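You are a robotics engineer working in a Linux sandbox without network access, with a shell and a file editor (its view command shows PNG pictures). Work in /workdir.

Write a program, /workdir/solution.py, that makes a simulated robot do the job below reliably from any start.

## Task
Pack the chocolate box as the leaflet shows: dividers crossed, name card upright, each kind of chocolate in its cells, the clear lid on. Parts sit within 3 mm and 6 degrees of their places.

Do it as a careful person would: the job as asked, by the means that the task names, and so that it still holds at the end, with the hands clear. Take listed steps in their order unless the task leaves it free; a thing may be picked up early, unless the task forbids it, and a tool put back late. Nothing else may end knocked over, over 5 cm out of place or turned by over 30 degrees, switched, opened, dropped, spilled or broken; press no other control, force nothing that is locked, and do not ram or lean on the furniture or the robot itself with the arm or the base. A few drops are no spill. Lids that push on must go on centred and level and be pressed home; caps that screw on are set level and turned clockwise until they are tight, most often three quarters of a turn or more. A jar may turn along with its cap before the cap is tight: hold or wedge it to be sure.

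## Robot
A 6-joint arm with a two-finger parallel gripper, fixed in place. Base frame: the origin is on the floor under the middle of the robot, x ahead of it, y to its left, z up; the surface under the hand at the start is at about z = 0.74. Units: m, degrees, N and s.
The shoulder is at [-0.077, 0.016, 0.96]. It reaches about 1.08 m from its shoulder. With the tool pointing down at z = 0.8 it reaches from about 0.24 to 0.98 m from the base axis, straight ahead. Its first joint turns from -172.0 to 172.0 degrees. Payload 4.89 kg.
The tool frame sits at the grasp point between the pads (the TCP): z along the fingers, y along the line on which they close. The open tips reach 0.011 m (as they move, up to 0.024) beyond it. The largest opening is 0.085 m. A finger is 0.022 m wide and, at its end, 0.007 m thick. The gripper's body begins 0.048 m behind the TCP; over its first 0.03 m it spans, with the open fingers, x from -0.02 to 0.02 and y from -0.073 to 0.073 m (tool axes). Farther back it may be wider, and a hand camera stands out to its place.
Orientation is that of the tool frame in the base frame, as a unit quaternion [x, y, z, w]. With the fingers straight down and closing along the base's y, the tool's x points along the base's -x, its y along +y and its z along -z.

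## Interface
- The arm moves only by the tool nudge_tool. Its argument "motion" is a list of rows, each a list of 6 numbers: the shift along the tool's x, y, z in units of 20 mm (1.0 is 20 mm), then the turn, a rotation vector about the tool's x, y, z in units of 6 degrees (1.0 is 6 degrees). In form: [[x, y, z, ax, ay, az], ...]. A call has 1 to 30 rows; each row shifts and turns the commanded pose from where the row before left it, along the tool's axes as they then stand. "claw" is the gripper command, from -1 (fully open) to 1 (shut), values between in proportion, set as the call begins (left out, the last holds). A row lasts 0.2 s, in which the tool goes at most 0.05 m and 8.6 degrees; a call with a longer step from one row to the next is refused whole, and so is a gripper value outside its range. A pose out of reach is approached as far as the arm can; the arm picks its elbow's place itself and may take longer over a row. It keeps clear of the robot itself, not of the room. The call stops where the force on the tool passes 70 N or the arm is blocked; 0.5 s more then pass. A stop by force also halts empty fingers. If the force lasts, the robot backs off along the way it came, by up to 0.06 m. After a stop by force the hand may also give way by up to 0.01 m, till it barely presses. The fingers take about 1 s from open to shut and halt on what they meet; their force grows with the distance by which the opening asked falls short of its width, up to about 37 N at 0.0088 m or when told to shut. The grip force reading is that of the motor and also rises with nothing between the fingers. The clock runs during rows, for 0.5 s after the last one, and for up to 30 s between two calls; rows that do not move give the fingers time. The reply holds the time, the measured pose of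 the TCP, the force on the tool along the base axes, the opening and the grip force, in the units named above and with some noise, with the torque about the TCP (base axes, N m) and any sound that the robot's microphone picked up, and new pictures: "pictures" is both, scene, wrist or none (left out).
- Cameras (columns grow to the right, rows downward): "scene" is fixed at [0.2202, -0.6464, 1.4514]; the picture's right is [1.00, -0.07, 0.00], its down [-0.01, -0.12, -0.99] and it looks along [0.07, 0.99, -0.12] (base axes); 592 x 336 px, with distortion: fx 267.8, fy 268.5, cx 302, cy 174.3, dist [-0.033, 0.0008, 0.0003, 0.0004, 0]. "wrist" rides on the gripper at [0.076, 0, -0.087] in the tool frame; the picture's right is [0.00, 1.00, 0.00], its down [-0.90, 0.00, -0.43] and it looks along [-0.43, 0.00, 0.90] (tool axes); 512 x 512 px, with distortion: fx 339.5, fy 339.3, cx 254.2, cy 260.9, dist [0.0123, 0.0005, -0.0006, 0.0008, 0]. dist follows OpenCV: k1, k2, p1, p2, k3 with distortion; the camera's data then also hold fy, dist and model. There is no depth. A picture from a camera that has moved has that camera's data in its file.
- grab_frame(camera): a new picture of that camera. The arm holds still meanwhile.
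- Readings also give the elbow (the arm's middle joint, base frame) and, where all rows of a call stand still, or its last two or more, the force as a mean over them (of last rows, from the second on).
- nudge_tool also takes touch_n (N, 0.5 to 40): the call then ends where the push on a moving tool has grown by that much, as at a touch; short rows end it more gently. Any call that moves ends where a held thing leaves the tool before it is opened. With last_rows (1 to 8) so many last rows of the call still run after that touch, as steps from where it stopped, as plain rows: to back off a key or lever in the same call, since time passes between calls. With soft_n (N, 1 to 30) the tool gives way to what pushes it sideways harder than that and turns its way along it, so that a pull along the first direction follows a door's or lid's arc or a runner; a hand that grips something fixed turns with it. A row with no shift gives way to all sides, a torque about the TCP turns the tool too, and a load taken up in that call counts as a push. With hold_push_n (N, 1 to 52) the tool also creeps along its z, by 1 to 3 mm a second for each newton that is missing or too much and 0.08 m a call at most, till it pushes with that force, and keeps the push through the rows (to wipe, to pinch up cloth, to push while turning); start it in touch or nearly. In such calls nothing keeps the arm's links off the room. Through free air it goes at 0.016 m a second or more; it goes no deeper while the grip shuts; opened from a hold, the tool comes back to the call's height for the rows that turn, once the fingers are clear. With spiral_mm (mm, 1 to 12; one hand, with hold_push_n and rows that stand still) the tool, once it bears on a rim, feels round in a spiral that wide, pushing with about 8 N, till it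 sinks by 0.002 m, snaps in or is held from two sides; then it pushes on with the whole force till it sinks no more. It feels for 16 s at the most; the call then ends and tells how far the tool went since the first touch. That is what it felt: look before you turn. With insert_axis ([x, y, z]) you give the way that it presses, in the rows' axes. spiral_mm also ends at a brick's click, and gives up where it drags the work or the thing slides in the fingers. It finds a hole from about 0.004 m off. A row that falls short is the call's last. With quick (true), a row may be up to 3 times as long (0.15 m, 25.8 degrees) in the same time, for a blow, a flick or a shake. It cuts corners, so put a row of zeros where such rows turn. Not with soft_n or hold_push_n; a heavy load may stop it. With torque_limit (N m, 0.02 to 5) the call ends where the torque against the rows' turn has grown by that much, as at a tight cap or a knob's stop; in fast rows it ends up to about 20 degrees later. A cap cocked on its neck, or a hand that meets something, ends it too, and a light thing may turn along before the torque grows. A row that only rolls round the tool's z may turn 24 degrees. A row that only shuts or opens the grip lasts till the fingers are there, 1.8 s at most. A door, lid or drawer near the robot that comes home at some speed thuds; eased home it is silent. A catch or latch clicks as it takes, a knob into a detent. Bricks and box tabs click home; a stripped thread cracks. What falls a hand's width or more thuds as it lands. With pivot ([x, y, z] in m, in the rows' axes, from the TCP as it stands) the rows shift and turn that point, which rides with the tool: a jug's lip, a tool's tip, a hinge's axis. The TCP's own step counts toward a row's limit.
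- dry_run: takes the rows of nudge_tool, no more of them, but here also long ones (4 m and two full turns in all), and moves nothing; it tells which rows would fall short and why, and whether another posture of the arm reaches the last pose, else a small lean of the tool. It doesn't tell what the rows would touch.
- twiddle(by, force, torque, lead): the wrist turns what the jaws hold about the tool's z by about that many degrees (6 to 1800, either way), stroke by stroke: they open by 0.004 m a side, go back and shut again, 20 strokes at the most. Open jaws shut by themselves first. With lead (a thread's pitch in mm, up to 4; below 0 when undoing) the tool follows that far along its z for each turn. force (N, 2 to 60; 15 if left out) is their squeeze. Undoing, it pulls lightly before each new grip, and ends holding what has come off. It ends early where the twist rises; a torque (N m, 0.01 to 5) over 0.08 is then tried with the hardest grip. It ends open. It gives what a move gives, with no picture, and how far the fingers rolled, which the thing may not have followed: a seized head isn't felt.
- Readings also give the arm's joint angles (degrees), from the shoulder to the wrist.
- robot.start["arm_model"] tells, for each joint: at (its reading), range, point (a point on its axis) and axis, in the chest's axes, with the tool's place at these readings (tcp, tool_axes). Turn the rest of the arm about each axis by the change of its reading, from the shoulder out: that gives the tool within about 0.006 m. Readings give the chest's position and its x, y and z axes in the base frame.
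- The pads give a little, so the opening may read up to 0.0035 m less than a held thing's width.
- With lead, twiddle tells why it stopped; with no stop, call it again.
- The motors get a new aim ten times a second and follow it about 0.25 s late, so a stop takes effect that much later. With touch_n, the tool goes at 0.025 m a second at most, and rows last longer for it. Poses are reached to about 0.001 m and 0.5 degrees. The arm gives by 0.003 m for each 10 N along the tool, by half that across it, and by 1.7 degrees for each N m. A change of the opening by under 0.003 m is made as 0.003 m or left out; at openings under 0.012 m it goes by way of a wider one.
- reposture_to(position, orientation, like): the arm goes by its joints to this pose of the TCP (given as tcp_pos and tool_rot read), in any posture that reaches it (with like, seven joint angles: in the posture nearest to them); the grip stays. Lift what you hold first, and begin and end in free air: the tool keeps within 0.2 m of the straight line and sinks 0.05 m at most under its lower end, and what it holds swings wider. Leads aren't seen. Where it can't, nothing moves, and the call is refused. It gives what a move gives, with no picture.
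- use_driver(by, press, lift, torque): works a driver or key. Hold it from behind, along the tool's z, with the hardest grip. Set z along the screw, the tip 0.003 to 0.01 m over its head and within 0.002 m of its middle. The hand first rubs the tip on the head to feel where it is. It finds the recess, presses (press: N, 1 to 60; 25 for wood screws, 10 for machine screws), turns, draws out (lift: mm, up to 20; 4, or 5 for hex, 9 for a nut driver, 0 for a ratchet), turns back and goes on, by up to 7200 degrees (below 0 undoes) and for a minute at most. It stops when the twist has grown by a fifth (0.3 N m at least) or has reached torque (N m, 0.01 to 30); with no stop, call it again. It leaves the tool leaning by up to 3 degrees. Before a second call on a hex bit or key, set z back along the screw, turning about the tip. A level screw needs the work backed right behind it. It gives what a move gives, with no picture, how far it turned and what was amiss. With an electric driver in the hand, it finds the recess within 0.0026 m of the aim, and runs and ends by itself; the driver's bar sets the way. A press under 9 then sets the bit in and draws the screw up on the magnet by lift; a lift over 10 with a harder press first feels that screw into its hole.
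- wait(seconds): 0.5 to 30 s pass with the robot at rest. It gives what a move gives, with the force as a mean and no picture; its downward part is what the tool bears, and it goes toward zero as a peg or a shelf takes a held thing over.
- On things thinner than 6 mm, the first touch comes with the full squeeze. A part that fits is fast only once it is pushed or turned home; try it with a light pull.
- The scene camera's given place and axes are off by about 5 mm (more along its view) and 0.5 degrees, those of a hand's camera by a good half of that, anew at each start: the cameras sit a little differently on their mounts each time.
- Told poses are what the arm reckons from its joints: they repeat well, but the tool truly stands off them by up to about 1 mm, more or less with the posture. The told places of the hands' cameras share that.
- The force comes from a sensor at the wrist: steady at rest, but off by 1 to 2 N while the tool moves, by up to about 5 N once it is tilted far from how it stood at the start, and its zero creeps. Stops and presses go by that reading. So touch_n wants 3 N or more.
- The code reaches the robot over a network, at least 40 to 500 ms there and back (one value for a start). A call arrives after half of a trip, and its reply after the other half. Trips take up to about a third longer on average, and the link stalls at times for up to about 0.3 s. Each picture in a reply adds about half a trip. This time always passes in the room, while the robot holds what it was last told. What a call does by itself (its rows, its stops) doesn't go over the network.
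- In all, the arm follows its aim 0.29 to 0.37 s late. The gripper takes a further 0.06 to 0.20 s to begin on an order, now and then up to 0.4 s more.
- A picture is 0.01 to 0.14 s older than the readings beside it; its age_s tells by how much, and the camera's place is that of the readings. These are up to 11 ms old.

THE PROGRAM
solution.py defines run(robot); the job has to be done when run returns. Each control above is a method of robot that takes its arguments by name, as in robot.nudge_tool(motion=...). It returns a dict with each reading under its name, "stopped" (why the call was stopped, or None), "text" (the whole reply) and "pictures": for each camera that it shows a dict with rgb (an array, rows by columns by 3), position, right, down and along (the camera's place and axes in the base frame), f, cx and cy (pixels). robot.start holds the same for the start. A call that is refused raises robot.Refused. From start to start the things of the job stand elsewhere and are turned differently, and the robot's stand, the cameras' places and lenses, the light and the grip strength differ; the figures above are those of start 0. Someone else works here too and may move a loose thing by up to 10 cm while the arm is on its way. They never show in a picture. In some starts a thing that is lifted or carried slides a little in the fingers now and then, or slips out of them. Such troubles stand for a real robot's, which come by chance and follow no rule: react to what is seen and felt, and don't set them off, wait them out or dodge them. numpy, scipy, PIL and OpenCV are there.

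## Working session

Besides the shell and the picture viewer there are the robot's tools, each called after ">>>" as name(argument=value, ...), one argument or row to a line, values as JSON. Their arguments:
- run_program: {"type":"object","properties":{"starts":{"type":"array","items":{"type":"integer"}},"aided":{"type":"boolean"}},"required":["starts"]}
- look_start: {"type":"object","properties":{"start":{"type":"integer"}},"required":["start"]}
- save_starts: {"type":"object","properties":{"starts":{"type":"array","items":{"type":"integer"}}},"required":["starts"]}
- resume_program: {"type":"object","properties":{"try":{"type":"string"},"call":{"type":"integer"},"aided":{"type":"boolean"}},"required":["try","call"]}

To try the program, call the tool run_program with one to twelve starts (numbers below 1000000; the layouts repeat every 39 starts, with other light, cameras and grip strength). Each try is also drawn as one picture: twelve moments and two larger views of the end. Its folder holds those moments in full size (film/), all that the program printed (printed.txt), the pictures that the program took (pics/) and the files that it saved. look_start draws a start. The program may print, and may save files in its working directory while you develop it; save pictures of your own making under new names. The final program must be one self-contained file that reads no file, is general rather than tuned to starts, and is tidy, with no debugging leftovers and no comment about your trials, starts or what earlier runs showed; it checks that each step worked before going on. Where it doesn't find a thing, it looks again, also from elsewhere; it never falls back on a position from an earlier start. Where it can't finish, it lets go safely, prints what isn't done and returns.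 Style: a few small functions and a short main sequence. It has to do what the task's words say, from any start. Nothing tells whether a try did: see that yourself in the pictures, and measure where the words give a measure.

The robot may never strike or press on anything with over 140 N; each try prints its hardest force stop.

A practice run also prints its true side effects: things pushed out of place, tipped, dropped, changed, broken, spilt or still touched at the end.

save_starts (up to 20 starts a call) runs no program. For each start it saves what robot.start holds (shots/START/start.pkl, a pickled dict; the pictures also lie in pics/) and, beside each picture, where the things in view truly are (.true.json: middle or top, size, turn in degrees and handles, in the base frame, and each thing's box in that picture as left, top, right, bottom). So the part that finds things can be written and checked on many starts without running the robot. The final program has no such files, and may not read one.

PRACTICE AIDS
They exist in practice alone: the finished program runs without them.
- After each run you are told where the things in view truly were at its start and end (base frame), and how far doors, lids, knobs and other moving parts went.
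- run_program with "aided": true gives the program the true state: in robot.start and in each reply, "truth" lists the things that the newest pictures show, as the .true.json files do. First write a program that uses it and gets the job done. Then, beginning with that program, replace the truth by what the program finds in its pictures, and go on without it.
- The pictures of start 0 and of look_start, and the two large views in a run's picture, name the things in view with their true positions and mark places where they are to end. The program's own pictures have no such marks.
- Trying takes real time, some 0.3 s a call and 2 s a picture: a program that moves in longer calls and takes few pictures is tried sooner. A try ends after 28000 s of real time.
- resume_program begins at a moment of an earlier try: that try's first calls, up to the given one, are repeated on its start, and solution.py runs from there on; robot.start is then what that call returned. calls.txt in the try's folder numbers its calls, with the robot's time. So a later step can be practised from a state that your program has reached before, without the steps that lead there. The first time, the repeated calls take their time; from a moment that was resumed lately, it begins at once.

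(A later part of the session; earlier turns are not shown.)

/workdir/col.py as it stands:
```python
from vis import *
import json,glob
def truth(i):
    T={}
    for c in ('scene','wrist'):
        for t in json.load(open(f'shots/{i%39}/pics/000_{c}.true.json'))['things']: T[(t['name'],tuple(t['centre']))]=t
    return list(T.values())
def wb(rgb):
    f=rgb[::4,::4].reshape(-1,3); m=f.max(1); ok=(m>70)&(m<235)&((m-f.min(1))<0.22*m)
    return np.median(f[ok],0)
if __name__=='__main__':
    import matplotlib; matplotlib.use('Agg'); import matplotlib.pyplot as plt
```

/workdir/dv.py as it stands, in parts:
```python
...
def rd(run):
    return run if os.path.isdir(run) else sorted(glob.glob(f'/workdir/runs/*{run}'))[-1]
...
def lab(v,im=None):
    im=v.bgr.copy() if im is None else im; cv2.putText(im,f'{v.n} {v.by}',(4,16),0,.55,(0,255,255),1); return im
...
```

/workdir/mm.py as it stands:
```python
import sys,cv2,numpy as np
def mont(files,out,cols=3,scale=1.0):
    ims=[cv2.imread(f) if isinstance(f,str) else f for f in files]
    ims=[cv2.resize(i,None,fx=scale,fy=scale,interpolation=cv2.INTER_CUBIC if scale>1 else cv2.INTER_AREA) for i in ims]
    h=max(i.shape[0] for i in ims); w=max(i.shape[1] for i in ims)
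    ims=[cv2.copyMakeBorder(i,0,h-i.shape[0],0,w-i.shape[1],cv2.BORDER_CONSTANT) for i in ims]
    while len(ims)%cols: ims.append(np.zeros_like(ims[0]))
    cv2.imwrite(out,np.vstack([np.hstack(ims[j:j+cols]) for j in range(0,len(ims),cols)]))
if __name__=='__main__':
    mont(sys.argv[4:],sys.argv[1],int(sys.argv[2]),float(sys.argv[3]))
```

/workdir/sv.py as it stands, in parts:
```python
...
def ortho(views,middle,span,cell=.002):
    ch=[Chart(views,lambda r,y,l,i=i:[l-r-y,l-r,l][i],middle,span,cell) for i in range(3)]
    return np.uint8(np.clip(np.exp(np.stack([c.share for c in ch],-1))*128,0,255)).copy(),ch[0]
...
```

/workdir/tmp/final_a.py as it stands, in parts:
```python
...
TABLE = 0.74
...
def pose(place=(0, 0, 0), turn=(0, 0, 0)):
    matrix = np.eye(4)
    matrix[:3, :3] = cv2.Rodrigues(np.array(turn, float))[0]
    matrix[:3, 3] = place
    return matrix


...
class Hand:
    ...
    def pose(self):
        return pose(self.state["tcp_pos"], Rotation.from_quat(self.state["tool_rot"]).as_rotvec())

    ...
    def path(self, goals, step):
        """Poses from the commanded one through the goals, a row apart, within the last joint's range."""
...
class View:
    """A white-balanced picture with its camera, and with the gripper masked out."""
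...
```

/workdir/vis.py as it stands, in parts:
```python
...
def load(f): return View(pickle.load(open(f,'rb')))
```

>>> run_program(
  starts=[200,201,202,203,204,205,206,207,208,209,210,211],
)

```text
start 200: the program ran to its end; ended at 1108 s after 536 calls; force stops 0; side effects: none; picture: runs/033_start200/film.png
truly, at the start (base frame, m): chocolate box middle [0.383, 0.589, 0.751], turned -18.0 degrees; long divider middle [0.186, 0.492, 0.756], turned 20.0 degrees; long divider middle [0.175, 0.522, 0.756], turned 20.0 degrees; short divider middle [0.164, 0.552, 0.756], turned 20.0 degrees; short divider middle [0.153, 0.582, 0.756], turned 20.0 degrees; short divider middle [0.142, 0.612, 0.756], turned 20.0 degrees; name card middle [0.131, 0.642, 0.764], turned 20.0 degrees; dark chocolate middle [0.653, 0.66, 0.764], turned 12.0 degrees; dark chocolate middle [0.567, 0.739, 0.754], turned -169.0 degrees; dark chocolate middle [0.635, 0.732, 0.754], turned -179.0 degrees; dark chocolate middle [0.788, 0.739, 0.754], turned -156.0 degrees; milk chocolate middle [0.407, 0.433, 0.751], turned 2.0 degrees; milk chocolate middle [0.582, 0.68, 0.761], turned -27.0 degrees; milk chocolate middle [0.824, 0.503, 0.751], turned -36.0 degrees; milk chocolate middle [0.46, 0.422, 0.751], turned -114.0 degrees; pink chocolate middle [0.67, 0.555, 0.762], turned 50.0 degrees
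truly, at the end (base frame, m): chocolate box middle [0.384, 0.591, 0.751], turned -18.0 degrees; long divider middle [0.389, 0.607, 0.753], turned -18.0 degrees; long divider middle [0.376, 0.569, 0.753], turned -18.0 degrees; short divider middle [0.383, 0.588, 0.753], turned 72.0 degrees; short divider middle [0.344, 0.601, 0.753], turned 72.0 degrees; short divider middle [0.421, 0.576, 0.753], turned 72.0 degrees; name card middle [0.403, 0.65, 0.761], turned -18.0 degrees; dark chocolate middle [0.401, 0.581, 0.759], turned -50.0 degrees; dark chocolate middle [0.363, 0.594, 0.759], turned -154.0 degrees; dark chocolate middle [0.338, 0.643, 0.759], turned -169.0 degrees; dark chocolate middle [0.426, 0.531, 0.759], turned 154.0 degrees; milk chocolate middle [0.439, 0.568, 0.756], turned 71.0 degrees; milk chocolate middle [0.352, 0.556, 0.756], turned -18.0 degrees; milk chocolate middle [0.326, 0.606, 0.756], turned -18.0 degrees; milk chocolate middle [0.414, 0.619, 0.756], turned -108.0 degrees; pink chocolate middle [0.313, 0.569, 0.757], turned 78.0 degrees
Trying again: no milk chocolate is where one seemed to be
The box is packed.

start 201: the program ran to its end; ended at 1403 s after 662 calls; force stops 0; side effects: none; picture: runs/033_start201/film.png
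truly, at the start (base frame, m): chocolate box middle [0.328, 0.602, 0.751], turned 5.0 degrees; long divider middle [0.064, 0.592, 0.756], turned -16.0 degrees; long divider middle [0.073, 0.622, 0.756], turned -16.0 degrees; short divider middle [0.082, 0.653, 0.756], turned -16.0 degrees; short divider middle [0.091, 0.684, 0.756], turned -16.0 degrees; short divider middle [0.1, 0.714, 0.756], turned -16.0 degrees; name card middle [0.109, 0.745, 0.764], turned -16.0 degrees; dark chocolate middle [0.457, 0.459, 0.754], turned -46.0 degrees; dark chocolate middle [0.759, 0.633, 0.754], turned -179.0 degrees; dark chocolate middle [0.53, 0.543, 0.764], turned -23.0 degrees; dark chocolate middle [0.478, 0.356, 0.754], turned 100.0 degrees; milk chocolate middle [0.601, 0.746, 0.751], turned 47.0 degrees; milk chocolate middle [0.602, 0.607, 0.761], turned 28.0 degrees; milk chocolate middle [0.683, 0.611, 0.752], turned 138.0 degrees; milk chocolate middle [0.71, 0.699, 0.751], turned 115.0 degrees; pink chocolate middle [0.376, 0.465, 0.752], turned 104.0 degrees
truly, at the end (base frame, m): chocolate box middle [0.328, 0.603, 0.751], turned 4.0 degrees; long divider middle [0.327, 0.619, 0.753], turned -175.0 degrees; long divider middle [0.33, 0.579, 0.753], turned -176.0 degrees; short divider middle [0.328, 0.599, 0.753], turned -85.0 degrees; short divider middle [0.289, 0.596, 0.753], turned -85.0 degrees; short divider middle [0.369, 0.603, 0.753], turned -85.0 degrees; name card middle [0.323, 0.665, 0.761], turned 5.0 degrees; dark chocolate middle [0.391, 0.564, 0.759], turned -74.0 degrees; dark chocolate middle [0.265, 0.634, 0.759], turned -128.0 degrees; dark chocolate middle [0.309, 0.597, 0.759], turned 30.0 degrees; dark chocolate middle [0.348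, 0.601, 0.759], turned 73.0 degrees; milk chocolate middle [0.345, 0.641, 0.756], turned 94.0 degrees; milk chocolate middle [0.268, 0.594, 0.756], turned 94.0 degrees; milk chocolate middle [0.389, 0.604, 0.756], turned 95.0 degrees; milk chocolate middle [0.312, 0.556, 0.756], turned -176.0 degrees; pink chocolate middle [0.385, 0.643, 0.757], turned 157.0 degrees
Trying again: it slipped out of the fingers
The box is packed.

start 202: the program ran to its end; ended at 1052 s after 520 calls; force stops 0; side effects: none; picture: runs/033_start202/film.png
truly, at the start (base frame, m): chocolate box middle [0.412, 0.613, 0.751], turned 2.0 degrees; long divider middle [0.189, 0.526, 0.756], turned 5.0 degrees; long divider middle [0.186, 0.558, 0.756], turned 5.0 degrees; short divider middle [0.184, 0.59, 0.756], turned 5.0 degrees; short divider middle [0.181, 0.622, 0.756], turned 5.0 degrees; short divider middle [0.178, 0.654, 0.756], turned 5.0 degrees; name card middle [0.176, 0.685, 0.764], turned 5.0 degrees; dark chocolate middle [0.524, 0.361, 0.754], turned -136.0 degrees; dark chocolate middle [0.799, 0.536, 0.754], turned 31.0 degrees; dark chocolate middle [0.677, 0.745, 0.754], turned -157.0 degrees; dark chocolate middle [0.608, 0.714, 0.754], turned -30.0 degrees; milk chocolate middle [0.618, 0.537, 0.761], turned -157.0 degrees; milk chocolate middle [0.557, 0.743, 0.751], turned -158.0 degrees; milk chocolate middle [0.538, 0.481, 0.751], turned 179.0 degrees; milk chocolate middle [0.456, 0.442, 0.751], turned -165.0 degrees; pink chocolate middle [0.693, 0.47, 0.752], turned 130.0 degrees
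truly, at the end (base frame, m): chocolate box middle [0.413, 0.613, 0.751], turned 2.0 degrees; long divider middle [0.412, 0.629, 0.753], turned 2.0 degrees; long divider middle [0.413, 0.589, 0.753], turned 2.0 degrees; short divider middle [0.413, 0.609, 0.753], turned 92.0 degrees; short divider middle [0.373, 0.608, 0.753], turned 92.0 degrees; short divider middle [0.453, 0.611, 0.753], turned 92.0 degrees; name card middle [0.411, 0.675, 0.761], turned 2.0 degrees; dark chocolate middle [0.474, 0.57, 0.759], turned -167.0 degrees; dark chocolate middle [0.433, 0.61, 0.759], turned 4.0 degrees; dark chocolate middle [0.393, 0.607, 0.759], turned -113.0 degrees; dark chocolate middle [0.352, 0.646, 0.759], turned 1.0 degrees; milk chocolate middle [0.473, 0.611, 0.756], turned -178.0 degrees; milk chocolate middle [0.432, 0.65, 0.756], turned -178.0 degrees; milk chocolate middle [0.354, 0.606, 0.756], turned -89.0 degrees; milk chocolate middle [0.395, 0.568, 0.756], turned -88.0 degrees; pink chocolate middle [0.472, 0.651, 0.757], turned -169.0 degrees
Trying again: no dark chocolate is where one seemed to be
The box is packed.

start 203: the program ran to its end; ended at 1204 s after 526 calls; force stops 0; side effects: none; picture: runs/033_start203/film.png
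truly, at the start (base frame, m): chocolate box middle [0.262, 0.599, 0.751], turned 0.0 degrees; long divider middle [0.071, 0.573, 0.756], turned -1.0 degrees; long divider middle [0.072, 0.605, 0.756], turned -1.0 degrees; short divider middle [0.072, 0.637, 0.756], turned -1.0 degrees; short divider middle [0.073, 0.669, 0.756], turned -1.0 degrees; short divider middle [0.073, 0.701, 0.756], turned -1.0 degrees; name card middle [0.074, 0.733, 0.764], turned -1.0 degrees; dark chocolate middle [0.625, 0.778, 0.754], turned -92.0 degrees; dark chocolate middle [0.568, 0.449, 0.754], turned -164.0 degrees; dark chocolate middle [0.276, 0.452, 0.754], turned 45.0 degrees; dark chocolate middle [0.442, 0.731, 0.754], turned 103.0 degrees; milk chocolate middle [0.464, 0.586, 0.761], turned 83.0 degrees; milk chocolate middle [0.319, 0.371, 0.751], turned -135.0 degrees; milk chocolate middle [0.515, 0.462, 0.751], turned 80.0 degrees; milk chocolate middle [0.516, 0.77, 0.751], turned -76.0 degrees; pink chocolate middle [0.584, 0.571, 0.762], turned 120.0 degrees
truly, at the end (base frame, m): chocolate box middle [0.262, 0.599, 0.751], turned 0.0 degrees; long divider middle [0.262, 0.616, 0.753], turned 0.0 degrees; long divider middle [0.262, 0.576, 0.753], turned 0.0 degrees; short divider middle [0.262, 0.596, 0.753], turned 90.0 degrees; short divider middle [0.222, 0.596, 0.753], turned 90.0 degrees; short divider middle [0.302, 0.596, 0.753], turned 90.0 degrees; name card middle [0.262, 0.661, 0.761], turned 0.0 degrees; dark chocolate middle [0.322, 0.555, 0.759], turned -170.0 degrees; dark chocolate middle [0.281, 0.595, 0.759], turned 168.0 degrees; dark chocolate middle [0.242, 0.596, 0.759], turned 90.0 degrees; dark chocolate middle [0.202, 0.636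, 0.759], turned 119.0 degrees; milk chocolate middle [0.322, 0.595, 0.756], turned 90.0 degrees; milk chocolate middle [0.283, 0.635, 0.756], turned -91.0 degrees; milk chocolate middle [0.202, 0.595, 0.756], turned 179.0 degrees; milk chocolate middle [0.241, 0.556, 0.756], turned -91.0 degrees; pink chocolate middle [0.322, 0.635, 0.757], turned 166.0 degrees
Trying again: it slipped out of the fingers
The box is packed.

start 204: the program ran to its end; ended at 2588 s after 969 calls; force stops 0; side effects: none; picture: runs/033_start204/film.png
truly, at the start (base frame, m): chocolate box middle [0.326, 0.596, 0.751], turned 1.0 degrees; long divider middle [0.119, 0.453, 0.756], turned 20.0 degrees; long divider middle [0.108, 0.483, 0.756], turned 20.0 degrees; short divider middle [0.097, 0.514, 0.756], turned 20.0 degrees; short divider middle [0.087, 0.544, 0.756], turned 20.0 degrees; short divider middle [0.076, 0.574, 0.756], turned 20.0 degrees; name card middle [0.065, 0.604, 0.764], turned 20.0 degrees; dark chocolate middle [0.258, 0.401, 0.754], turned 41.0 degrees; dark chocolate middle [0.502, 0.451, 0.754], turned -9.0 degrees; dark chocolate middle [0.755, 0.678, 0.754], turned -67.0 degrees; dark chocolate middle [0.467, 0.601, 0.764], turned -95.0 degrees; milk chocolate middle [0.208, 0.727, 0.751], turned -90.0 degrees; milk chocolate middle [0.685, 0.492, 0.751], turned -147.0 degrees; milk chocolate middle [0.506, 0.765, 0.751], turned -131.0 degrees; milk chocolate middle [0.445, 0.538, 0.761], turned -177.0 degrees; pink chocolate middle [0.596, 0.533, 0.762], turned -174.0 degrees
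truly, at the end (base frame, m): chocolate box middle [0.326, 0.598, 0.751], turned 1.0 degrees; long divider middle [0.326, 0.614, 0.753], turned 1.0 degrees; long divider middle [0.327, 0.574, 0.753], turned 1.0 degrees; short divider middle [0.326, 0.594, 0.753], turned 91.0 degrees; short divider middle [0.286, 0.594, 0.753], turned 91.0 degrees; short divider middle [0.367, 0.595, 0.753], turned 91.0 degrees; name card middle [0.065, 0.632, 0.748], turned 20.0 degrees; dark chocolate middle [0.258, 0.401, 0.754], turned 41.0 degrees; dark chocolate middle [0.502, 0.451, 0.754], turned -9.0 degrees; dark chocolate middle [0.755, 0.678, 0.754], turned -67.0 degrees; dark chocolate middle [0.467, 0.601, 0.764], turned -95.0 degrees; milk chocolate middle [0.208, 0.727, 0.751], turned -90.0 degrees; milk chocolate middle [0.685, 0.492, 0.751], turned -147.0 degrees; milk chocolate middle [0.506, 0.765, 0.751], turned -131.0 degrees; milk chocolate middle [0.445, 0.538, 0.761], turned -177.0 degrees; pink chocolate middle [0.596, 0.533, 0.762], turned -174.0 degrees
Trying again: it slipped out of the fingers
Trying again: the name card will not stand
Trying again: the name card will not stand
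Trying again: the name card will not stand
Trying again: the name card will not stand
Trying again: the name card will not stand
Trying again: the name card will not stand
Trying again: the name card will not stand
Stopped, as too many tries failed. Not done: name card, chocolates, lid

start 205: the program ran to its end; ended at 2433 s after 1007 calls; force stops 0; side effects: none; picture: runs/033_start205/film.png
truly, at the start (base frame, m): chocolate box middle [0.347, 0.46, 0.751], turned -170.0 degrees; long divider middle [0.075, 0.517, 0.756], turned -29.0 degrees; long divider middle [0.09, 0.545, 0.756], turned -29.0 degrees; short divider middle [0.106, 0.573, 0.756], turned -29.0 degrees; short divider middle [0.121, 0.601, 0.756], turned -29.0 degrees; short divider middle [0.137, 0.629, 0.756], turned -29.0 degrees; name card middle [0.152, 0.657, 0.764], turned -29.0 degrees; dark chocolate middle [0.749, 0.657, 0.754], turned 117.0 degrees; dark chocolate middle [0.527, 0.66, 0.764], turned 10.0 degrees; dark chocolate middle [0.656, 0.592, 0.764], turned 58.0 degrees; dark chocolate middle [0.617, 0.402, 0.754], turned 65.0 degrees; milk chocolate middle [0.234, 0.76, 0.751], turned -62.0 degrees; milk chocolate middle [0.578, 0.759, 0.751], turned 1.0 degrees; milk chocolate middle [0.613, 0.499, 0.751], turned -114.0 degrees; milk chocolate middle [0.482, 0.364, 0.751], turned -62.0 degrees; pink chocolate middle [0.698, 0.451, 0.752], turned 61.0 degrees
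truly, at the end (base frame, m): chocolate box middle [0.348, 0.46, 0.751], turned -170.0 degrees; long divider middle [0.351, 0.445, 0.753], turned -169.0 degrees; long divider middle [0.343, 0.484, 0.753], turned -169.0 degrees; name card middle [0.358, 0.399, 0.761], turned -170.0 degrees; dark chocolate middle [0.327, 0.461, 0.759], turned 94.0 degrees; dark chocolate middle [0.367, 0.468, 0.759], turned 66.0 degrees; dark chocolate middle [0.617, 0.402, 0.754], turned 65.0 degrees; milk chocolate middle [0.288, 0.454, 0.756], turned -169.0 degrees; milk chocolate middle [0.578, 0.759, 0.751], turned 1.0 degrees; milk chocolate middle [0.406, 0.475, 0.756], turned 10.0 degrees; white chocolate middle [0.628, 0.759, 0.75], turned 0.0 degrees; clear lid middle [0.399, 0.662, 0.767], turned 90.0 degrees; divider holder middle [0.114, 0.587, 0.746], turned -29.0 degrees; leaflet middle [0.259, 0.954, 0.873], turned 7.0 degrees
Trying again: no pink chocolate is to be seen
Trying again: no pink chocolate is to be seen
Trying again: no pink chocolate is to be seen
Trying again: no pink chocolate is to be seen
Trying again: no pink chocolate is to be seen
Trying again: no pink chocolate is to be seen
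Trying again: no pink chocolate is to be seen
Trying again: no pink chocolate is to be seen
Trying again: no pink chocolate is to be seen
Trying again: no pink chocolate is to be seen
Trying again: no pink chocolate is to be seen
Trying again: no pink chocolate is to be seen
Trying again: no pink chocolate is to be seen
Trying again: no pink chocolate is to be seen
Trying again: no pink chocolate is to be seen
Trying again: no pink chocolate is to be seen
Trying again: no pink chocolate is to be seen
Trying again: no pink chocolate is to be seen
Trying again: no pink chocolate is to be seen
Trying again: no pink chocolate is to be seen
Trying again: no pink chocolate is to be seen
Trying again: no pink chocolate is to be seen
Trying again: no pink chocolate is to be seen
Trying again: no pink chocolate is to be seen
Trying again: no pink chocolate is to be seen
Trying again: no pink chocolate is to be seen
Trying again: no pink chocolate is to be seen
Trying again: no pink chocolate is to be seen
Trying again: no pink chocolate is to be seen
Trying again: no pink chocolate is to be seen
Stopped, as too many tries failed. Not done: chocolates, lid

start 206: the program ran to its end; ended at 1067 s after 516 calls; force stops 0; side effects: none; picture: runs/033_start206/film.png
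truly, at the start (base frame, m): chocolate box middle [0.276, 0.598, 0.751], turned -4.0 degrees; long divider middle [0.012, 0.495, 0.756], turned -27.0 degrees; long divider middle [0.027, 0.523, 0.756], turned -27.0 degrees; short divider middle [0.041, 0.552, 0.756], turned -27.0 degrees; short divider middle [0.055, 0.58, 0.756], turned -27.0 degrees; short divider middle [0.07, 0.609, 0.756], turned -27.0 degrees; name card middle [0.084, 0.638, 0.764], turned -27.0 degrees; dark chocolate middle [0.509, 0.469, 0.754], turned -99.0 degrees; dark chocolate middle [0.545, 0.379, 0.754], turned 56.0 degrees; dark chocolate middle [0.471, 0.714, 0.754], turned -76.0 degrees; dark chocolate middle [0.684, 0.644, 0.754], turned 8.0 degrees; milk chocolate middle [0.395, 0.753, 0.751], turned -41.0 degrees; milk chocolate middle [0.68, 0.563, 0.751], turned 62.0 degrees; milk chocolate middle [0.449, 0.603, 0.761], turned 70.0 degrees; milk chocolate middle [0.404, 0.538, 0.761], turned 103.0 degrees; pink chocolate middle [0.401, 0.441, 0.752], turned -170.0 degrees
truly, at the end (base frame, m): chocolate box middle [0.277, 0.601, 0.751], turned -4.0 degrees; long divider middle [0.277, 0.617, 0.753], turned 176.0 degrees; long divider middle [0.275, 0.577, 0.753], turned 176.0 degrees; short divider middle [0.276, 0.597, 0.753], turned -94.0 degrees; short divider middle [0.236, 0.6, 0.753], turned -94.0 degrees; short divider middle [0.316, 0.595, 0.753], turned -94.0 degrees; name card middle [0.281, 0.663, 0.761], turned -4.0 degrees; dark chocolate middle [0.219, 0.641, 0.759], turned -59.0 degrees; dark chocolate middle [0.256, 0.599, 0.759], turned 113.0 degrees; dark chocolate middle [0.334, 0.553, 0.759], turned -138.0 degrees; dark chocolate middle [0.296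, 0.596, 0.759], turned -29.0 degrees; milk chocolate middle [0.253, 0.559, 0.756], turned -4.0 degrees; milk chocolate middle [0.298, 0.635, 0.756], turned 86.0 degrees; milk chocolate middle [0.216, 0.6, 0.756], turned 85.0 degrees; milk chocolate middle [0.335, 0.593, 0.756], turned 175.0 degrees; pink chocolate middle [0.338, 0.633, 0.757], turned -129.0 degrees
The box is packed.

start 207: the program ran to its end; ended at 1278 s after 662 calls; force stops 0; side effects: none; picture: runs/033_start207/film.png
truly, at the start (base frame, m): chocolate box middle [0.314, 0.655, 0.751], turned 8.0 degrees; long divider middle [0.102, 0.515, 0.756], turned 28.0 degrees; long divider middle [0.087, 0.543, 0.756], turned 28.0 degrees; short divider middle [0.072, 0.571, 0.756], turned 28.0 degrees; short divider middle [0.057, 0.6, 0.756], turned 28.0 degrees; short divider middle [0.042, 0.628, 0.756], turned 28.0 degrees; name card middle [0.028, 0.656, 0.764], turned 28.0 degrees; dark chocolate middle [0.522, 0.699, 0.764], turned 107.0 degrees; dark chocolate middle [0.38, 0.533, 0.754], turned -52.0 degrees; dark chocolate middle [0.31, 0.481, 0.754], turned -140.0 degrees; dark chocolate middle [0.716, 0.578, 0.754], turned -92.0 degrees; milk chocolate middle [0.443, 0.759, 0.752], turned -74.0 degrees; milk chocolate middle [0.517, 0.515, 0.751], turned -127.0 degrees; milk chocolate middle [0.52, 0.775, 0.751], turned 48.0 degrees; milk chocolate middle [0.603, 0.384, 0.751], turned -61.0 degrees; pink chocolate middle [0.653, 0.778, 0.752], turned -34.0 degrees
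truly, at the end (base frame, m): chocolate box middle [0.314, 0.655, 0.751], turned 8.0 degrees; long divider middle [0.312, 0.672, 0.753], turned 8.0 degrees; long divider middle [0.317, 0.632, 0.753], turned 8.0 degrees; short divider middle [0.314, 0.652, 0.753], turned -82.0 degrees; short divider middle [0.274, 0.646, 0.753], turned 98.0 degrees; short divider middle [0.354, 0.658, 0.753], turned 98.0 degrees; name card middle [0.305, 0.717, 0.761], turned 8.0 degrees; dark chocolate middle [0.294, 0.648, 0.759], turned 161.0 degrees; dark chocolate middle [0.334, 0.655, 0.759], turned -90.0 degrees; dark chocolate middle [0.379, 0.62, 0.759], turned -180.0 degrees; dark chocolate middle [0.249, 0.682, 0.759], turned -36.0 degrees; milk chocolate middle [0.329, 0.694, 0.756], turned 98.0 degrees; milk chocolate middle [0.373, 0.66, 0.756], turned -82.0 degrees; milk chocolate middle [0.301, 0.609, 0.756], turned 98.0 degrees; milk chocolate middle [0.254, 0.642, 0.756], turned 9.0 degrees; pink chocolate middle [0.368, 0.697, 0.757], turned 17.0 degrees
Trying again: it slipped out of the fingers
Trying again: it slipped out of the fingers
Trying again: the milk chocolate is not between the fingers
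The box is packed.

start 208: the program ran to its end; ended at 991 s after 515 calls; force stops 0; side effects: none; picture: runs/033_start208/film.png
truly, at the start (base frame, m): chocolate box middle [0.275, 0.66, 0.751], turned 5.0 degrees; long divider middle [0.0, 0.567, 0.756], turned -34.0 degrees; long divider middle [0.018, 0.593, 0.756], turned -34.0 degrees; short divider middle [0.036, 0.62, 0.756], turned -34.0 degrees; short divider middle [0.054, 0.646, 0.756], turned -34.0 degrees; short divider middle [0.072, 0.673, 0.756], turned -34.0 degrees; name card middle [0.09, 0.699, 0.764], turned -34.0 degrees; dark chocolate middle [0.437, 0.69, 0.764], turned 13.0 degrees; dark chocolate middle [0.512, 0.709, 0.764], turned 131.0 degrees; dark chocolate middle [0.402, 0.508, 0.754], turned 104.0 degrees; dark chocolate middle [0.498, 0.807, 0.754], turned 53.0 degrees; milk chocolate middle [0.331, 0.543, 0.751], turned 31.0 degrees; milk chocolate middle [0.446, 0.765, 0.751], turned -122.0 degrees; milk chocolate middle [0.546, 0.51, 0.751], turned -41.0 degrees; milk chocolate middle [0.658, 0.626, 0.751], turned -59.0 degrees; pink chocolate middle [0.616, 0.802, 0.752], turned 24.0 degrees
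truly, at the end (base frame, m): chocolate box middle [0.275, 0.663, 0.751], turned 6.0 degrees; long divider middle [0.273, 0.679, 0.753], turned -174.0 degrees; long divider middle [0.277, 0.639, 0.753], turned -174.0 degrees; short divider middle [0.276, 0.659, 0.753], turned -84.0 degrees; short divider middle [0.235, 0.656, 0.753], turned -84.0 degrees; short divider middle [0.315, 0.663, 0.753], turned -85.0 degrees; name card middle [0.27, 0.725, 0.761], turned 6.0 degrees; dark chocolate middle [0.213, 0.692, 0.759], turned 52.0 degrees; dark chocolate middle [0.257, 0.656, 0.759], turned 178.0 degrees; dark chocolate middle [0.296, 0.66, 0.759], turned 68.0 degrees; dark chocolate middle [0.338, 0.625, 0.759], turned -3.0 degrees; milk chocolate middle [0.217, 0.653, 0.756], turned 96.0 degrees; milk chocolate middle [0.26, 0.618, 0.756], turned -85.0 degrees; milk chocolate middle [0.292, 0.701, 0.756], turned 6.0 degrees; milk chocolate middle [0.336, 0.665, 0.756], turned 6.0 degrees; pink chocolate middle [0.219, 0.613, 0.757], turned 42.0 degrees
Trying again: no dark chocolate is where one seemed to be
The box is packed.

start 209: the program ran to its end; ended at 1197 s after 516 calls; force stops 0; side effects: none; picture: runs/033_start209/film.png
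truly, at the start (base frame, m): chocolate box middle [0.807, 0.036, 0.751], turned -87.0 degrees; long divider middle [0.751, 0.224, 0.756], turned -75.0 degrees; long divider middle [0.782, 0.232, 0.756], turned -75.0 degrees; short divider middle [0.813, 0.241, 0.756], turned -75.0 degrees; short divider middle [0.844, 0.249, 0.756], turned -75.0 degrees; short divider middle [0.875, 0.258, 0.756], turned -75.0 degrees; name card middle [0.905, 0.266, 0.764], turned -75.0 degrees; dark chocolate middle [0.67, -0.097, 0.754], turned -97.0 degrees; dark chocolate middle [0.826, -0.36, 0.754], turned 125.0 degrees; dark chocolate middle [0.747, -0.1, 0.764], turned -110.0 degrees; dark chocolate middle [0.894, -0.405, 0.754], turned 168.0 degrees; milk chocolate middle [0.805, -0.424, 0.751], turned 52.0 degrees; milk chocolate middle [0.634, 0.067, 0.751], turned 18.0 degrees; milk chocolate middle [0.649, -0.377, 0.751], turned -48.0 degrees; milk chocolate middle [0.974, -0.31, 0.751], turned 152.0 degrees; pink chocolate middle [0.91, -0.249, 0.752], turned -122.0 degrees
truly, at the end (base frame, m): chocolate box middle [0.811, 0.037, 0.751], turned -87.0 degrees; long divider middle [0.827, 0.038, 0.753], turned -87.0 degrees; long divider middle [0.787, 0.036, 0.753], turned -87.0 degrees; short divider middle [0.807, 0.037, 0.753], turned 3.0 degrees; short divider middle [0.805, 0.077, 0.753], turned 4.0 degrees; short divider middle [0.81, -0.003, 0.753], turned 3.0 degrees; name card middle [0.873, 0.04, 0.761], turned -87.0 degrees; dark chocolate middle [0.843, 0.099, 0.759], turned -78.0 degrees; dark chocolate middle [0.805, 0.056, 0.759], turned 157.0 degrees; dark chocolate middle [0.77, -0.026, 0.759], turned 176.0 degrees; dark chocolate middle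 [0.808, 0.017, 0.759], turned 112.0 degrees; milk chocolate middle [0.81, -0.024, 0.756], turned 93.0 degrees; milk chocolate middle [0.803, 0.096, 0.756], turned 3.0 degrees; milk chocolate middle [0.847, 0.018, 0.756], turned 3.0 degrees; milk chocolate middle [0.766, 0.054, 0.756], turned -177.0 degrees; pink chocolate middle [0.764, 0.093, 0.757], turned -115.0 degrees
The box is packed.

start 210: the program ran to its end; ended at 1053 s after 536 calls; force stops 0; side effects: none; picture: runs/033_start210/film.png
truly, at the start (base frame, m): chocolate box middle [0.293, 0.626, 0.751], turned -101.0 degrees; long divider middle [0.062, 0.586, 0.756], turned -19.0 degrees; long divider middle [0.073, 0.616, 0.756], turned -19.0 degrees; short divider middle [0.083, 0.646, 0.756], turned -19.0 degrees; short divider middle [0.094, 0.677, 0.756], turned -19.0 degrees; short divider middle [0.104, 0.707, 0.756], turned -19.0 degrees; name card middle [0.114, 0.737, 0.764], turned -19.0 degrees; dark chocolate middle [0.56, 0.411, 0.754], turned -29.0 degrees; dark chocolate middle [0.563, 0.597, 0.764], turned 115.0 degrees; dark chocolate middle [0.408, 0.446, 0.754], turned -144.0 degrees; dark chocolate middle [0.512, 0.504, 0.754], turned 155.0 degrees; milk chocolate middle [0.636, 0.837, 0.751], turned -6.0 degrees; milk chocolate middle [0.48, 0.6, 0.761], turned 147.0 degrees; milk chocolate middle [0.558, 0.659, 0.761], turned 132.0 degrees; milk chocolate middle [0.51, 0.446, 0.751], turned -24.0 degrees; pink chocolate middle [0.538, 0.798, 0.752], turned 33.0 degrees
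truly, at the end (base frame, m): chocolate box middle [0.294, 0.626, 0.751], turned -100.0 degrees; long divider middle [0.31, 0.623, 0.753], turned -100.0 degrees; long divider middle [0.271, 0.63, 0.753], turned -100.0 degrees; short divider middle [0.291, 0.626, 0.753], turned 170.0 degrees; short divider middle [0.298, 0.666, 0.753], turned 170.0 degrees; short divider middle [0.284, 0.587, 0.753], turned 170.0 degrees; name card middle [0.355, 0.615, 0.761], turned -100.0 degrees; dark chocolate middle [0.293, 0.646, 0.759], turned -72.0 degrees; dark chocolate middle [0.34, 0.678, 0.759], turned 74.0 degrees; dark chocolate middle [0.285, 0.607, 0.759], turned -109.0 degrees; dark chocolate middle [0.24, 0.574, 0.759], turned -156.0 degrees; milk chocolate middle [0.254, 0.652, 0.756], turned -10.0 degrees; milk chocolate middle [0.326, 0.599, 0.756], turned 80.0 degrees; milk chocolate middle [0.278, 0.568, 0.756], turned 170.0 degrees; milk chocolate middle [0.3, 0.685, 0.756], turned -100.0 degrees; pink chocolate middle [0.261, 0.692, 0.757], turned 11.0 degrees
The box is packed.

start 211: the program ran to its end; ended at 890 s after 493 calls; force stops 0; side effects: none; picture: runs/033_start211/film.png
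truly, at the start (base frame, m): chocolate box middle [0.32, 0.654, 0.751], turned 0.0 degrees; long divider middle [0.108, 0.505, 0.756], turned 4.0 degrees; long divider middle [0.105, 0.537, 0.756], turned 4.0 degrees; short divider middle [0.103, 0.569, 0.756], turned 4.0 degrees; short divider middle [0.1, 0.601, 0.756], turned 4.0 degrees; short divider middle [0.098, 0.633, 0.756], turned 4.0 degrees; name card middle [0.095, 0.665, 0.764], turned 4.0 degrees; dark chocolate middle [0.293, 0.548, 0.754], turned 86.0 degrees; dark chocolate middle [0.523, 0.476, 0.754], turned 133.0 degrees; dark chocolate middle [0.56, 0.717, 0.764], turned 156.0 degrees; dark chocolate middle [0.356, 0.506, 0.754], turned 124.0 degrees; milk chocolate middle [0.602, 0.774, 0.751], turned 44.0 degrees; milk chocolate middle [0.542, 0.778, 0.751], turned -97.0 degrees; milk chocolate middle [0.559, 0.668, 0.761], turned 167.0 degrees; milk chocolate middle [0.601, 0.477, 0.751], turned 44.0 degrees; pink chocolate middle [0.468, 0.466, 0.752], turned -54.0 degrees
truly, at the end (base frame, m): chocolate box middle [0.32, 0.654, 0.751], turned 0.0 degrees; long divider middle [0.321, 0.671, 0.753], turned 0.0 degrees; long divider middle [0.321, 0.631, 0.753], turned 0.0 degrees; short divider middle [0.321, 0.651, 0.753], turned 90.0 degrees; short divider middle [0.281, 0.651, 0.753], turned 90.0 degrees; short divider middle [0.361, 0.651, 0.753], turned 90.0 degrees; name card middle [0.32, 0.716, 0.761], turned 0.0 degrees; dark chocolate middle [0.339, 0.65, 0.759], turned 27.0 degrees; dark chocolate middle [0.3, 0.651, 0.759], turned -170.0 degrees; dark chocolate middle [0.26, 0.69, 0.759], turned -170.0 degrees; dark chocolate middle [0.38, 0.61, 0.759], turned 81.0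 degrees; milk chocolate middle [0.3, 0.61, 0.756], turned 90.0 degrees; milk chocolate middle [0.38, 0.65, 0.756], turned -89.0 degrees; milk chocolate middle [0.34, 0.691, 0.756], turned -179.0 degrees; milk chocolate middle [0.26, 0.65, 0.756], turned 90.0 degrees; pink chocolate middle [0.26, 0.61, 0.757], turned -21.0 degrees
The box is packed.
```

View /workdir/runs/033_start204/film.png

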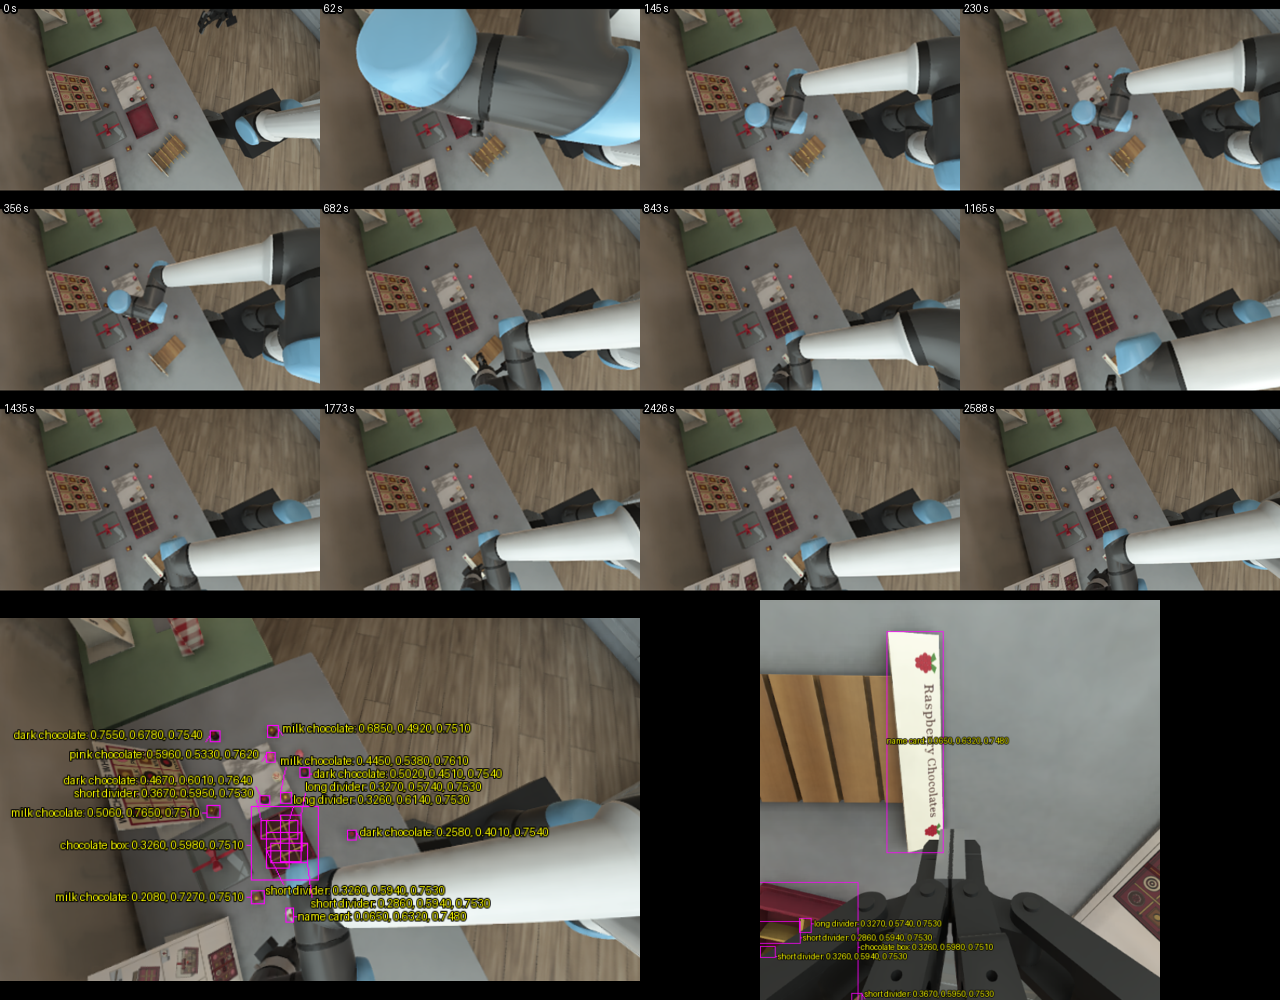

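View /workdir/runs/033_start205/film.png

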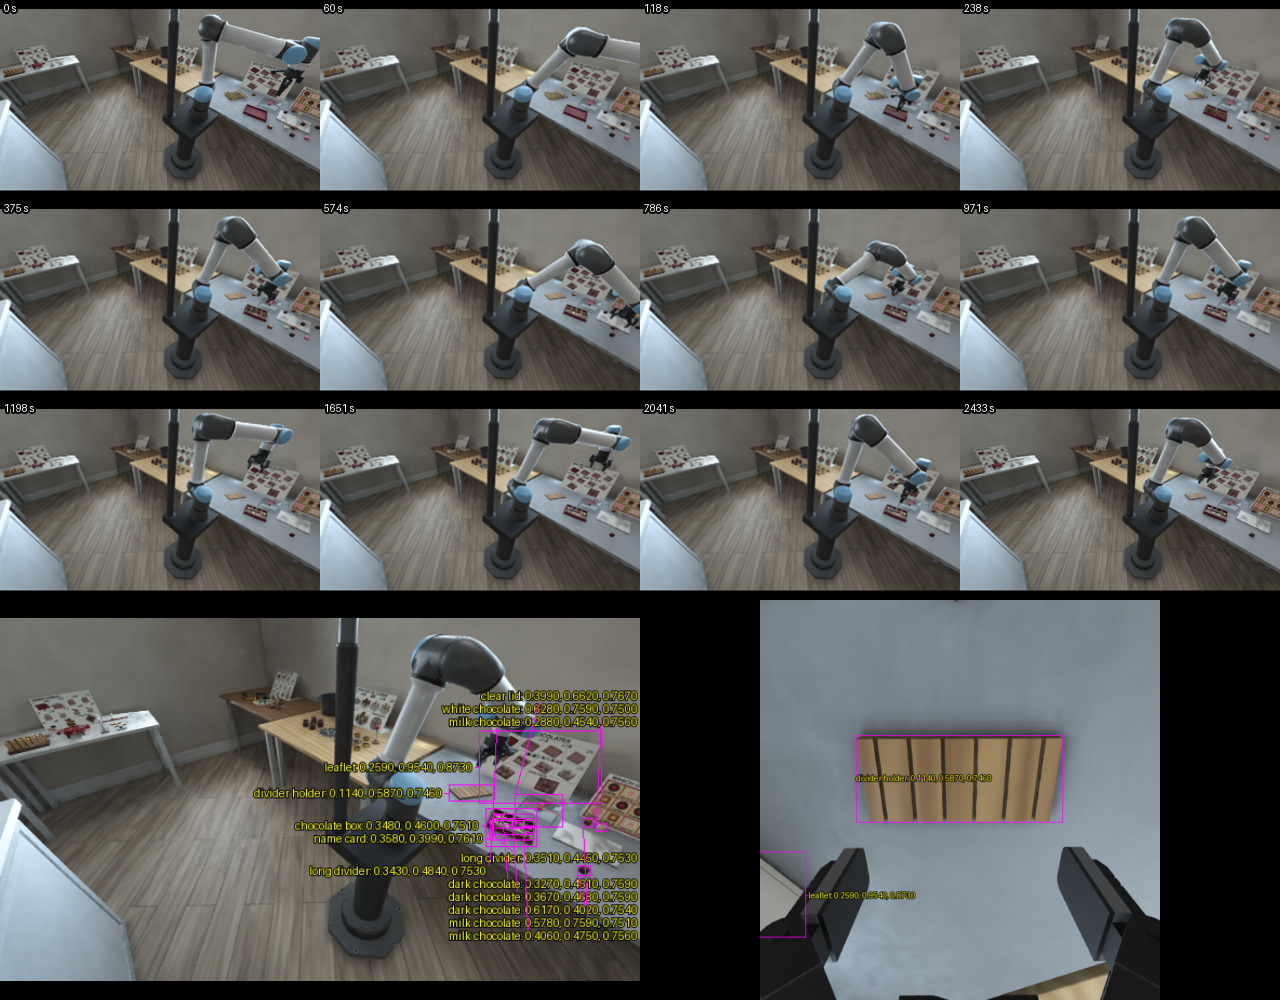

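```bash
cd /workdir; ls runs/033_start205 runs/033_start205/film; ls runs/033_start205/pics | wc -l; ls runs/033_start205/pics | head -5; sed -n 1,8p runs/033_start205/calls.txt | cut -c1-250; cat dv.py; cat crop.py; cat sv.py
```

```text
runs/033_start205:
calls.txt
film
film.png
pics
printed.txt
solution.py

runs/033_start205/film:
00_0s.png
01_60s.png
02_118s.png
03_238s.png
04_375s.png
05_574s.png
06_786s.png
07_971s.png
08_1198s.png
09_1651s.png
10_2041s.png
11_2433s.png
790
000_scene.json
000_scene.png
000_wrist.json
000_wrist.png
002_wrist.json
1 3.0 s nudge_tool
2 4.2 s nudge_tool
3 8.1 s nudge_tool
4 9.4 s nudge_tool
5 12.9 s nudge_tool
6 14.2 s nudge_tool
7 17.2 s nudge_tool
8 18.4 s nudge_tool
import pickle,numpy as np,cv2,time,glob,sys,os
from mm import mont
from col import truth
for _f in sorted(glob.glob('/workdir/src/[a-x]_*.py')): exec(compile(open(_f).read(),_f,'exec'))
def r3(x, k=1000, n=1): return np.round(np.array(x) * k, n).tolist()
def P(f): return f"{r3(f[:3,3])} yaw {yaw_of(f)/DEG:.2f} tilt {np.degrees(np.arccos(np.clip(f[2,2],-1,1))):.1f}"
def rd(run):
    return run if os.path.isdir(run) else sorted(glob.glob(f'/workdir/runs/*{run}'))[-1]
def metas(run):
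    M=pickle.load(open(rd(run)+'/meta.pkl','rb'))
    F=sorted(glob.glob(rd(run)+'/pics/*_wrist.png'),key=lambda f:int(os.path.basename(f).split('_')[0]))
    for m,f in zip(M,F[len(F)-len(M):]): m['file']=f
    return M
def V(run,m,mount=None):
    if isinstance(m,int): m=[x for x in metas(run) if x['n']==m][0]
    rgb=cv2.imread(m['file'])[...,::-1]
    v=View(dict(m['pic'],rgb=rgb),m['mount'] if mount is None else mount,m['tool'],m['width']); v.bgr=rgb[...,::-1].copy(); v.n=m['n']; v.by=m['by']; return v
def draw(v,shape,frame,col=(0,255,0),k=1,im=None):
    im=cv2.resize(v.bgr,None,fx=k,fy=k,interpolation=cv2.INTER_CUBIC) if im is None else im
    pts,_=silhouette(v,shape,frame)
    for p in v.pixels(put(frame,pts)): cv2.circle(im,tuple(np.int32(np.round((p+.5)*k-.5))),0 if k<2 else 1,col,-1)
    return im
def lab(v,im=None):
    im=v.bgr.copy() if im is None else im; cv2.putText(im,f'{v.n} {v.by}',(4,16),0,.55,(0,255,255),1); return im
if __name__=='__main__':
    run=sys.argv[1]; ns=[int(x) for x in sys.argv[4:]] or [m['n'] for m in metas(run)]
    mont([lab(V(run,n)) for n in ns],'/workdir/tmp/m.png',int(sys.argv[2]),float(sys.argv[3]))
# python crop.py RUN x y z half(m) cols n...   crops round a place
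from dv import *
if os.path.exists("tmp/m.png"): os.remove("tmp/m.png")
run=sys.argv[1]; p=np.array(list(map(float,sys.argv[2:5]))); half=float(sys.argv[5]); cols=int(sys.argv[6]); ims=[]
for n in map(int,sys.argv[7:]):
    v=V(run,n); c=v.pixels(p); r=half/norm(v.camera[:3,3]-p)*v.lens[0,0]; S=1500//cols if cols>3 else 420
    k=S/(2*r); im=cv2.warpAffine(v.bgr,np.array([[k,0,S/2-k*c[0]],[0,k,S/2-k*c[1]]]),(S,S),flags=cv2.INTER_CUBIC); ims.append(lab(v,im))
mont(ims,'tmp/m.png',cols,1)
from dv import *
import re
def survey_of(run,k=0):
    M=metas(run); S=[m for m in M if m['by']=='survey'][6*k:6*k+6]
    l=[l for l in open(rd(run)+'/dev.txt') if l.startswith(' calibrate(')][-1]
    g=re.search(r'box \[([-\d.]+), ([-\d.]+), [-\d.]+\] yaw ([-\d.]+)',l)
    sc=Scene(M[0]["tool"][:3,3]); sc.box.pose=level(float(g.group(1))*MM,float(g.group(2))*MM,TABLE,float(g.group(3))*DEG)
    views=[V(run,m) for m in S]
    return sc,views
def ortho(views,middle,span,cell=.002):
    ch=[Chart(views,lambda r,y,l,i=i:[l-r-y,l-r,l][i],middle,span,cell) for i in range(3)]
    return np.uint8(np.clip(np.exp(np.stack([c.share for c in ch],-1))*128,0,255)).copy(),ch[0]
def do_survey(sc,views):
    class H:
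        def grip(s,w): pass
    g=sc.survey.__func__.__globals__; old=g['survey'],g['seek']; g['survey']=lambda *a:views; g['seek']=lambda *a:None
    try: sc.survey(H())
    finally: g['survey'],g['seek']=old
def show(sc,views):
    im,ch=ortho(views,np.r_[sc.box.pose[:2,3]+(.08,.05),TABLE+.017],.5)
    im=im[::-1].copy()
    px=lambda p:(int((p[0]-ch.points[0,0,0])/ch.cell),len(im)-1-int((p[1]-ch.points[0,0,1])/ch.cell))
    for s in sc.loose:
        cv2.circle(im,px(s.place),10,(0,255,0),1); cv2.putText(im,f'{s.kind.name[0]}{int(s.score*100)}',tuple(np.add(px(s.place),(9,-6))),0,.4,(255,255,0),1)
    for t in (sc.lid,sc.rack,sc.box): cv2.drawMarker(im,px(t.pose[:3,3]),(0,255,255))
    cv2.line(im,*[px(put(inv(sc.front),(x,0,0))) for x in(-.6,.6)],(0,0,255))
    return im
if __name__=='__main__':
    ims=[]
    for run in sys.argv[1:]:
        sc,views=survey_of(run); do_survey(sc,views); im=show(sc,views); cv2.putText(im,run,(4,16),0,.55,(0,255,255),1); ims.append(im)
    mont(ims,'tmp/m.png',3,1)
```

```bash
cd /workdir; cat runs/033_start205/pics/002_wrist.json; echo; cat > jv.py <<'EOF'
# views from a run's json files (no dev meta): python jv.py RUN cols scale first last [step]
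from dv import *
import json
CAM=pose((0.076,0,-0.087)); CAM[:3,:3]=np.array([[0,1,0],[-.9,0,-.43],[-.43,0,.9]]).T; CAM[:3,:3]=Rotation.from_matrix(CAM[:3,:3]).as_matrix()
def files(run): return sorted(glob.glob(rd(run)+'/pics/*_wrist.png'),key=lambda f:int(os.path.basename(f).split('_')[0]))
def num(f): return int(os.path.basename(f).split('_')[0])
def J(run,n,mount=np.eye(4),width=.085):
    f=[x for x in files(run) if num(x)==n][0]; pic=json.load(open(f[:-3]+'json')); rgb=cv2.imread(f)[...,::-1]
    v=View(dict(pic,rgb=rgb),mount); v=View(dict(pic,rgb=rgb),mount,v.told@inv(CAM),width); v.bgr=rgb[...,::-1].copy(); v.n=n; v.by=''; return v
if __name__=='__main__':
    run=sys.argv[1]; a,b=int(sys.argv[4]),int(sys.argv[5]); st=int(sys.argv[6]) if len(sys.argv)>6 else 1
    mont([lab(J(run,num(f))) for f in files(run) if a<=num(f)<=b][::st],'/workdir/tmp/m.png',int(sys.argv[2]),float(sys.argv[3]))
EOF
python -c "
from jv import *
print([num(f) for f in files('033_start205')][:30])"; python jv.py 033_start205 3 1 11 22
```

```text
{"position": [0.3259, 0.2193, 1.1724], "right": [-0.6393, 0.7689, 0.0036], "down": [0.5204, 0.4292, 0.7381], "along": [0.5661, 0.4738, -0.6746], "f": 339.5, "cx": 254.2, "cy": 260.9, "fy": 339.3, "dist": [0.0123, 0.0005, -0.0006, 0.0008, 0], "model": "radial", "age_s": 0.099}
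[0, 2, 5, 7, 10, 13, 16, 20, 23, 25, 28, 31, 33, 36, 39, 42, 45, 50, 53, 61, 72, 75, 80, 82, 89, 100, 103, 107, 110, 117]
```

View /workdir/tmp/m.png

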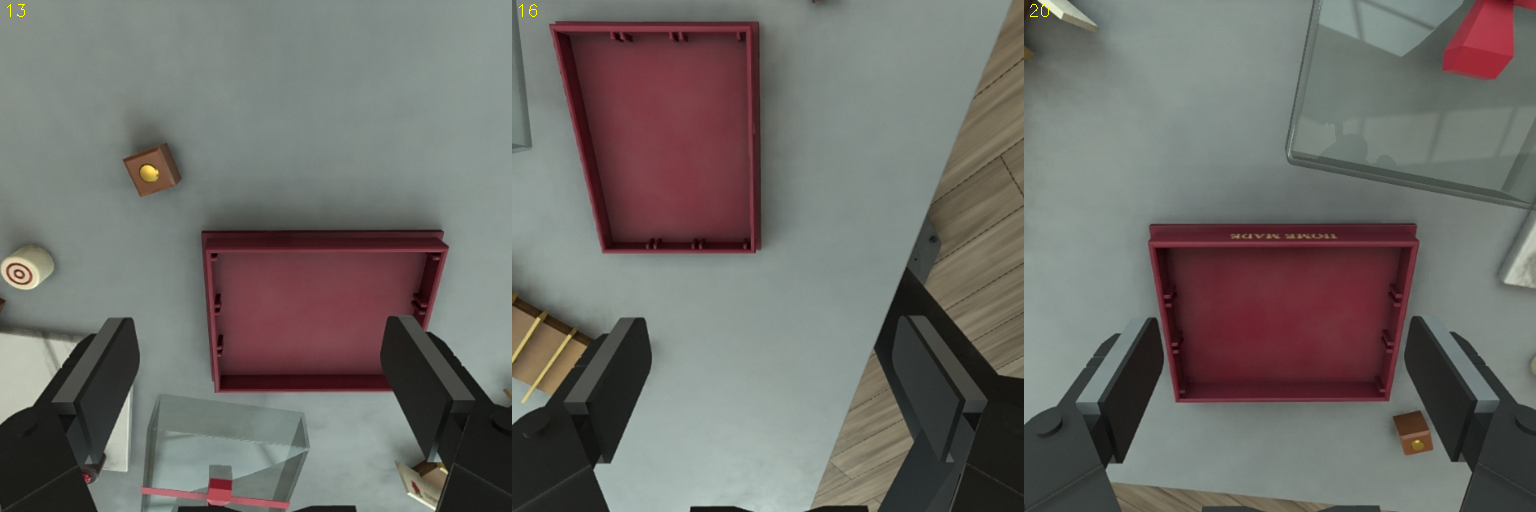

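```bash
cd /workdir; python -c "
from jv import *
from sv import ortho
run='033_start205'
N=[num(f) for f in files(run)]
z={n:J(run,n).told[2,3] for n in N}
hi=[n for n in N if z[n]>1.17]
print(hi[:50])
ims=[]
for S in ([25,28,31,33,36,39],hi[-6:]):
    im,ch=ortho([J(run,n) for n in S],np.array([.45,.6,TABLE+.017]),.55,.0015); ims.append(im[::-1].copy())
mont(ims,'tmp/m.png',2,1)
"
```

```text
[2, 23, 25, 28, 389, 391, 393, 431, 433, 435, 453, 455, 458, 476, 478, 480, 498, 500, 502, 520, 522, 524, 530, 542, 544, 546, 564, 566, 568, 585, 587, 590, 607, 609, 611, 616, 629, 631, 633, 637, 639, 651, 653, 655, 673, 675, 677, 694, 696, 698]
```

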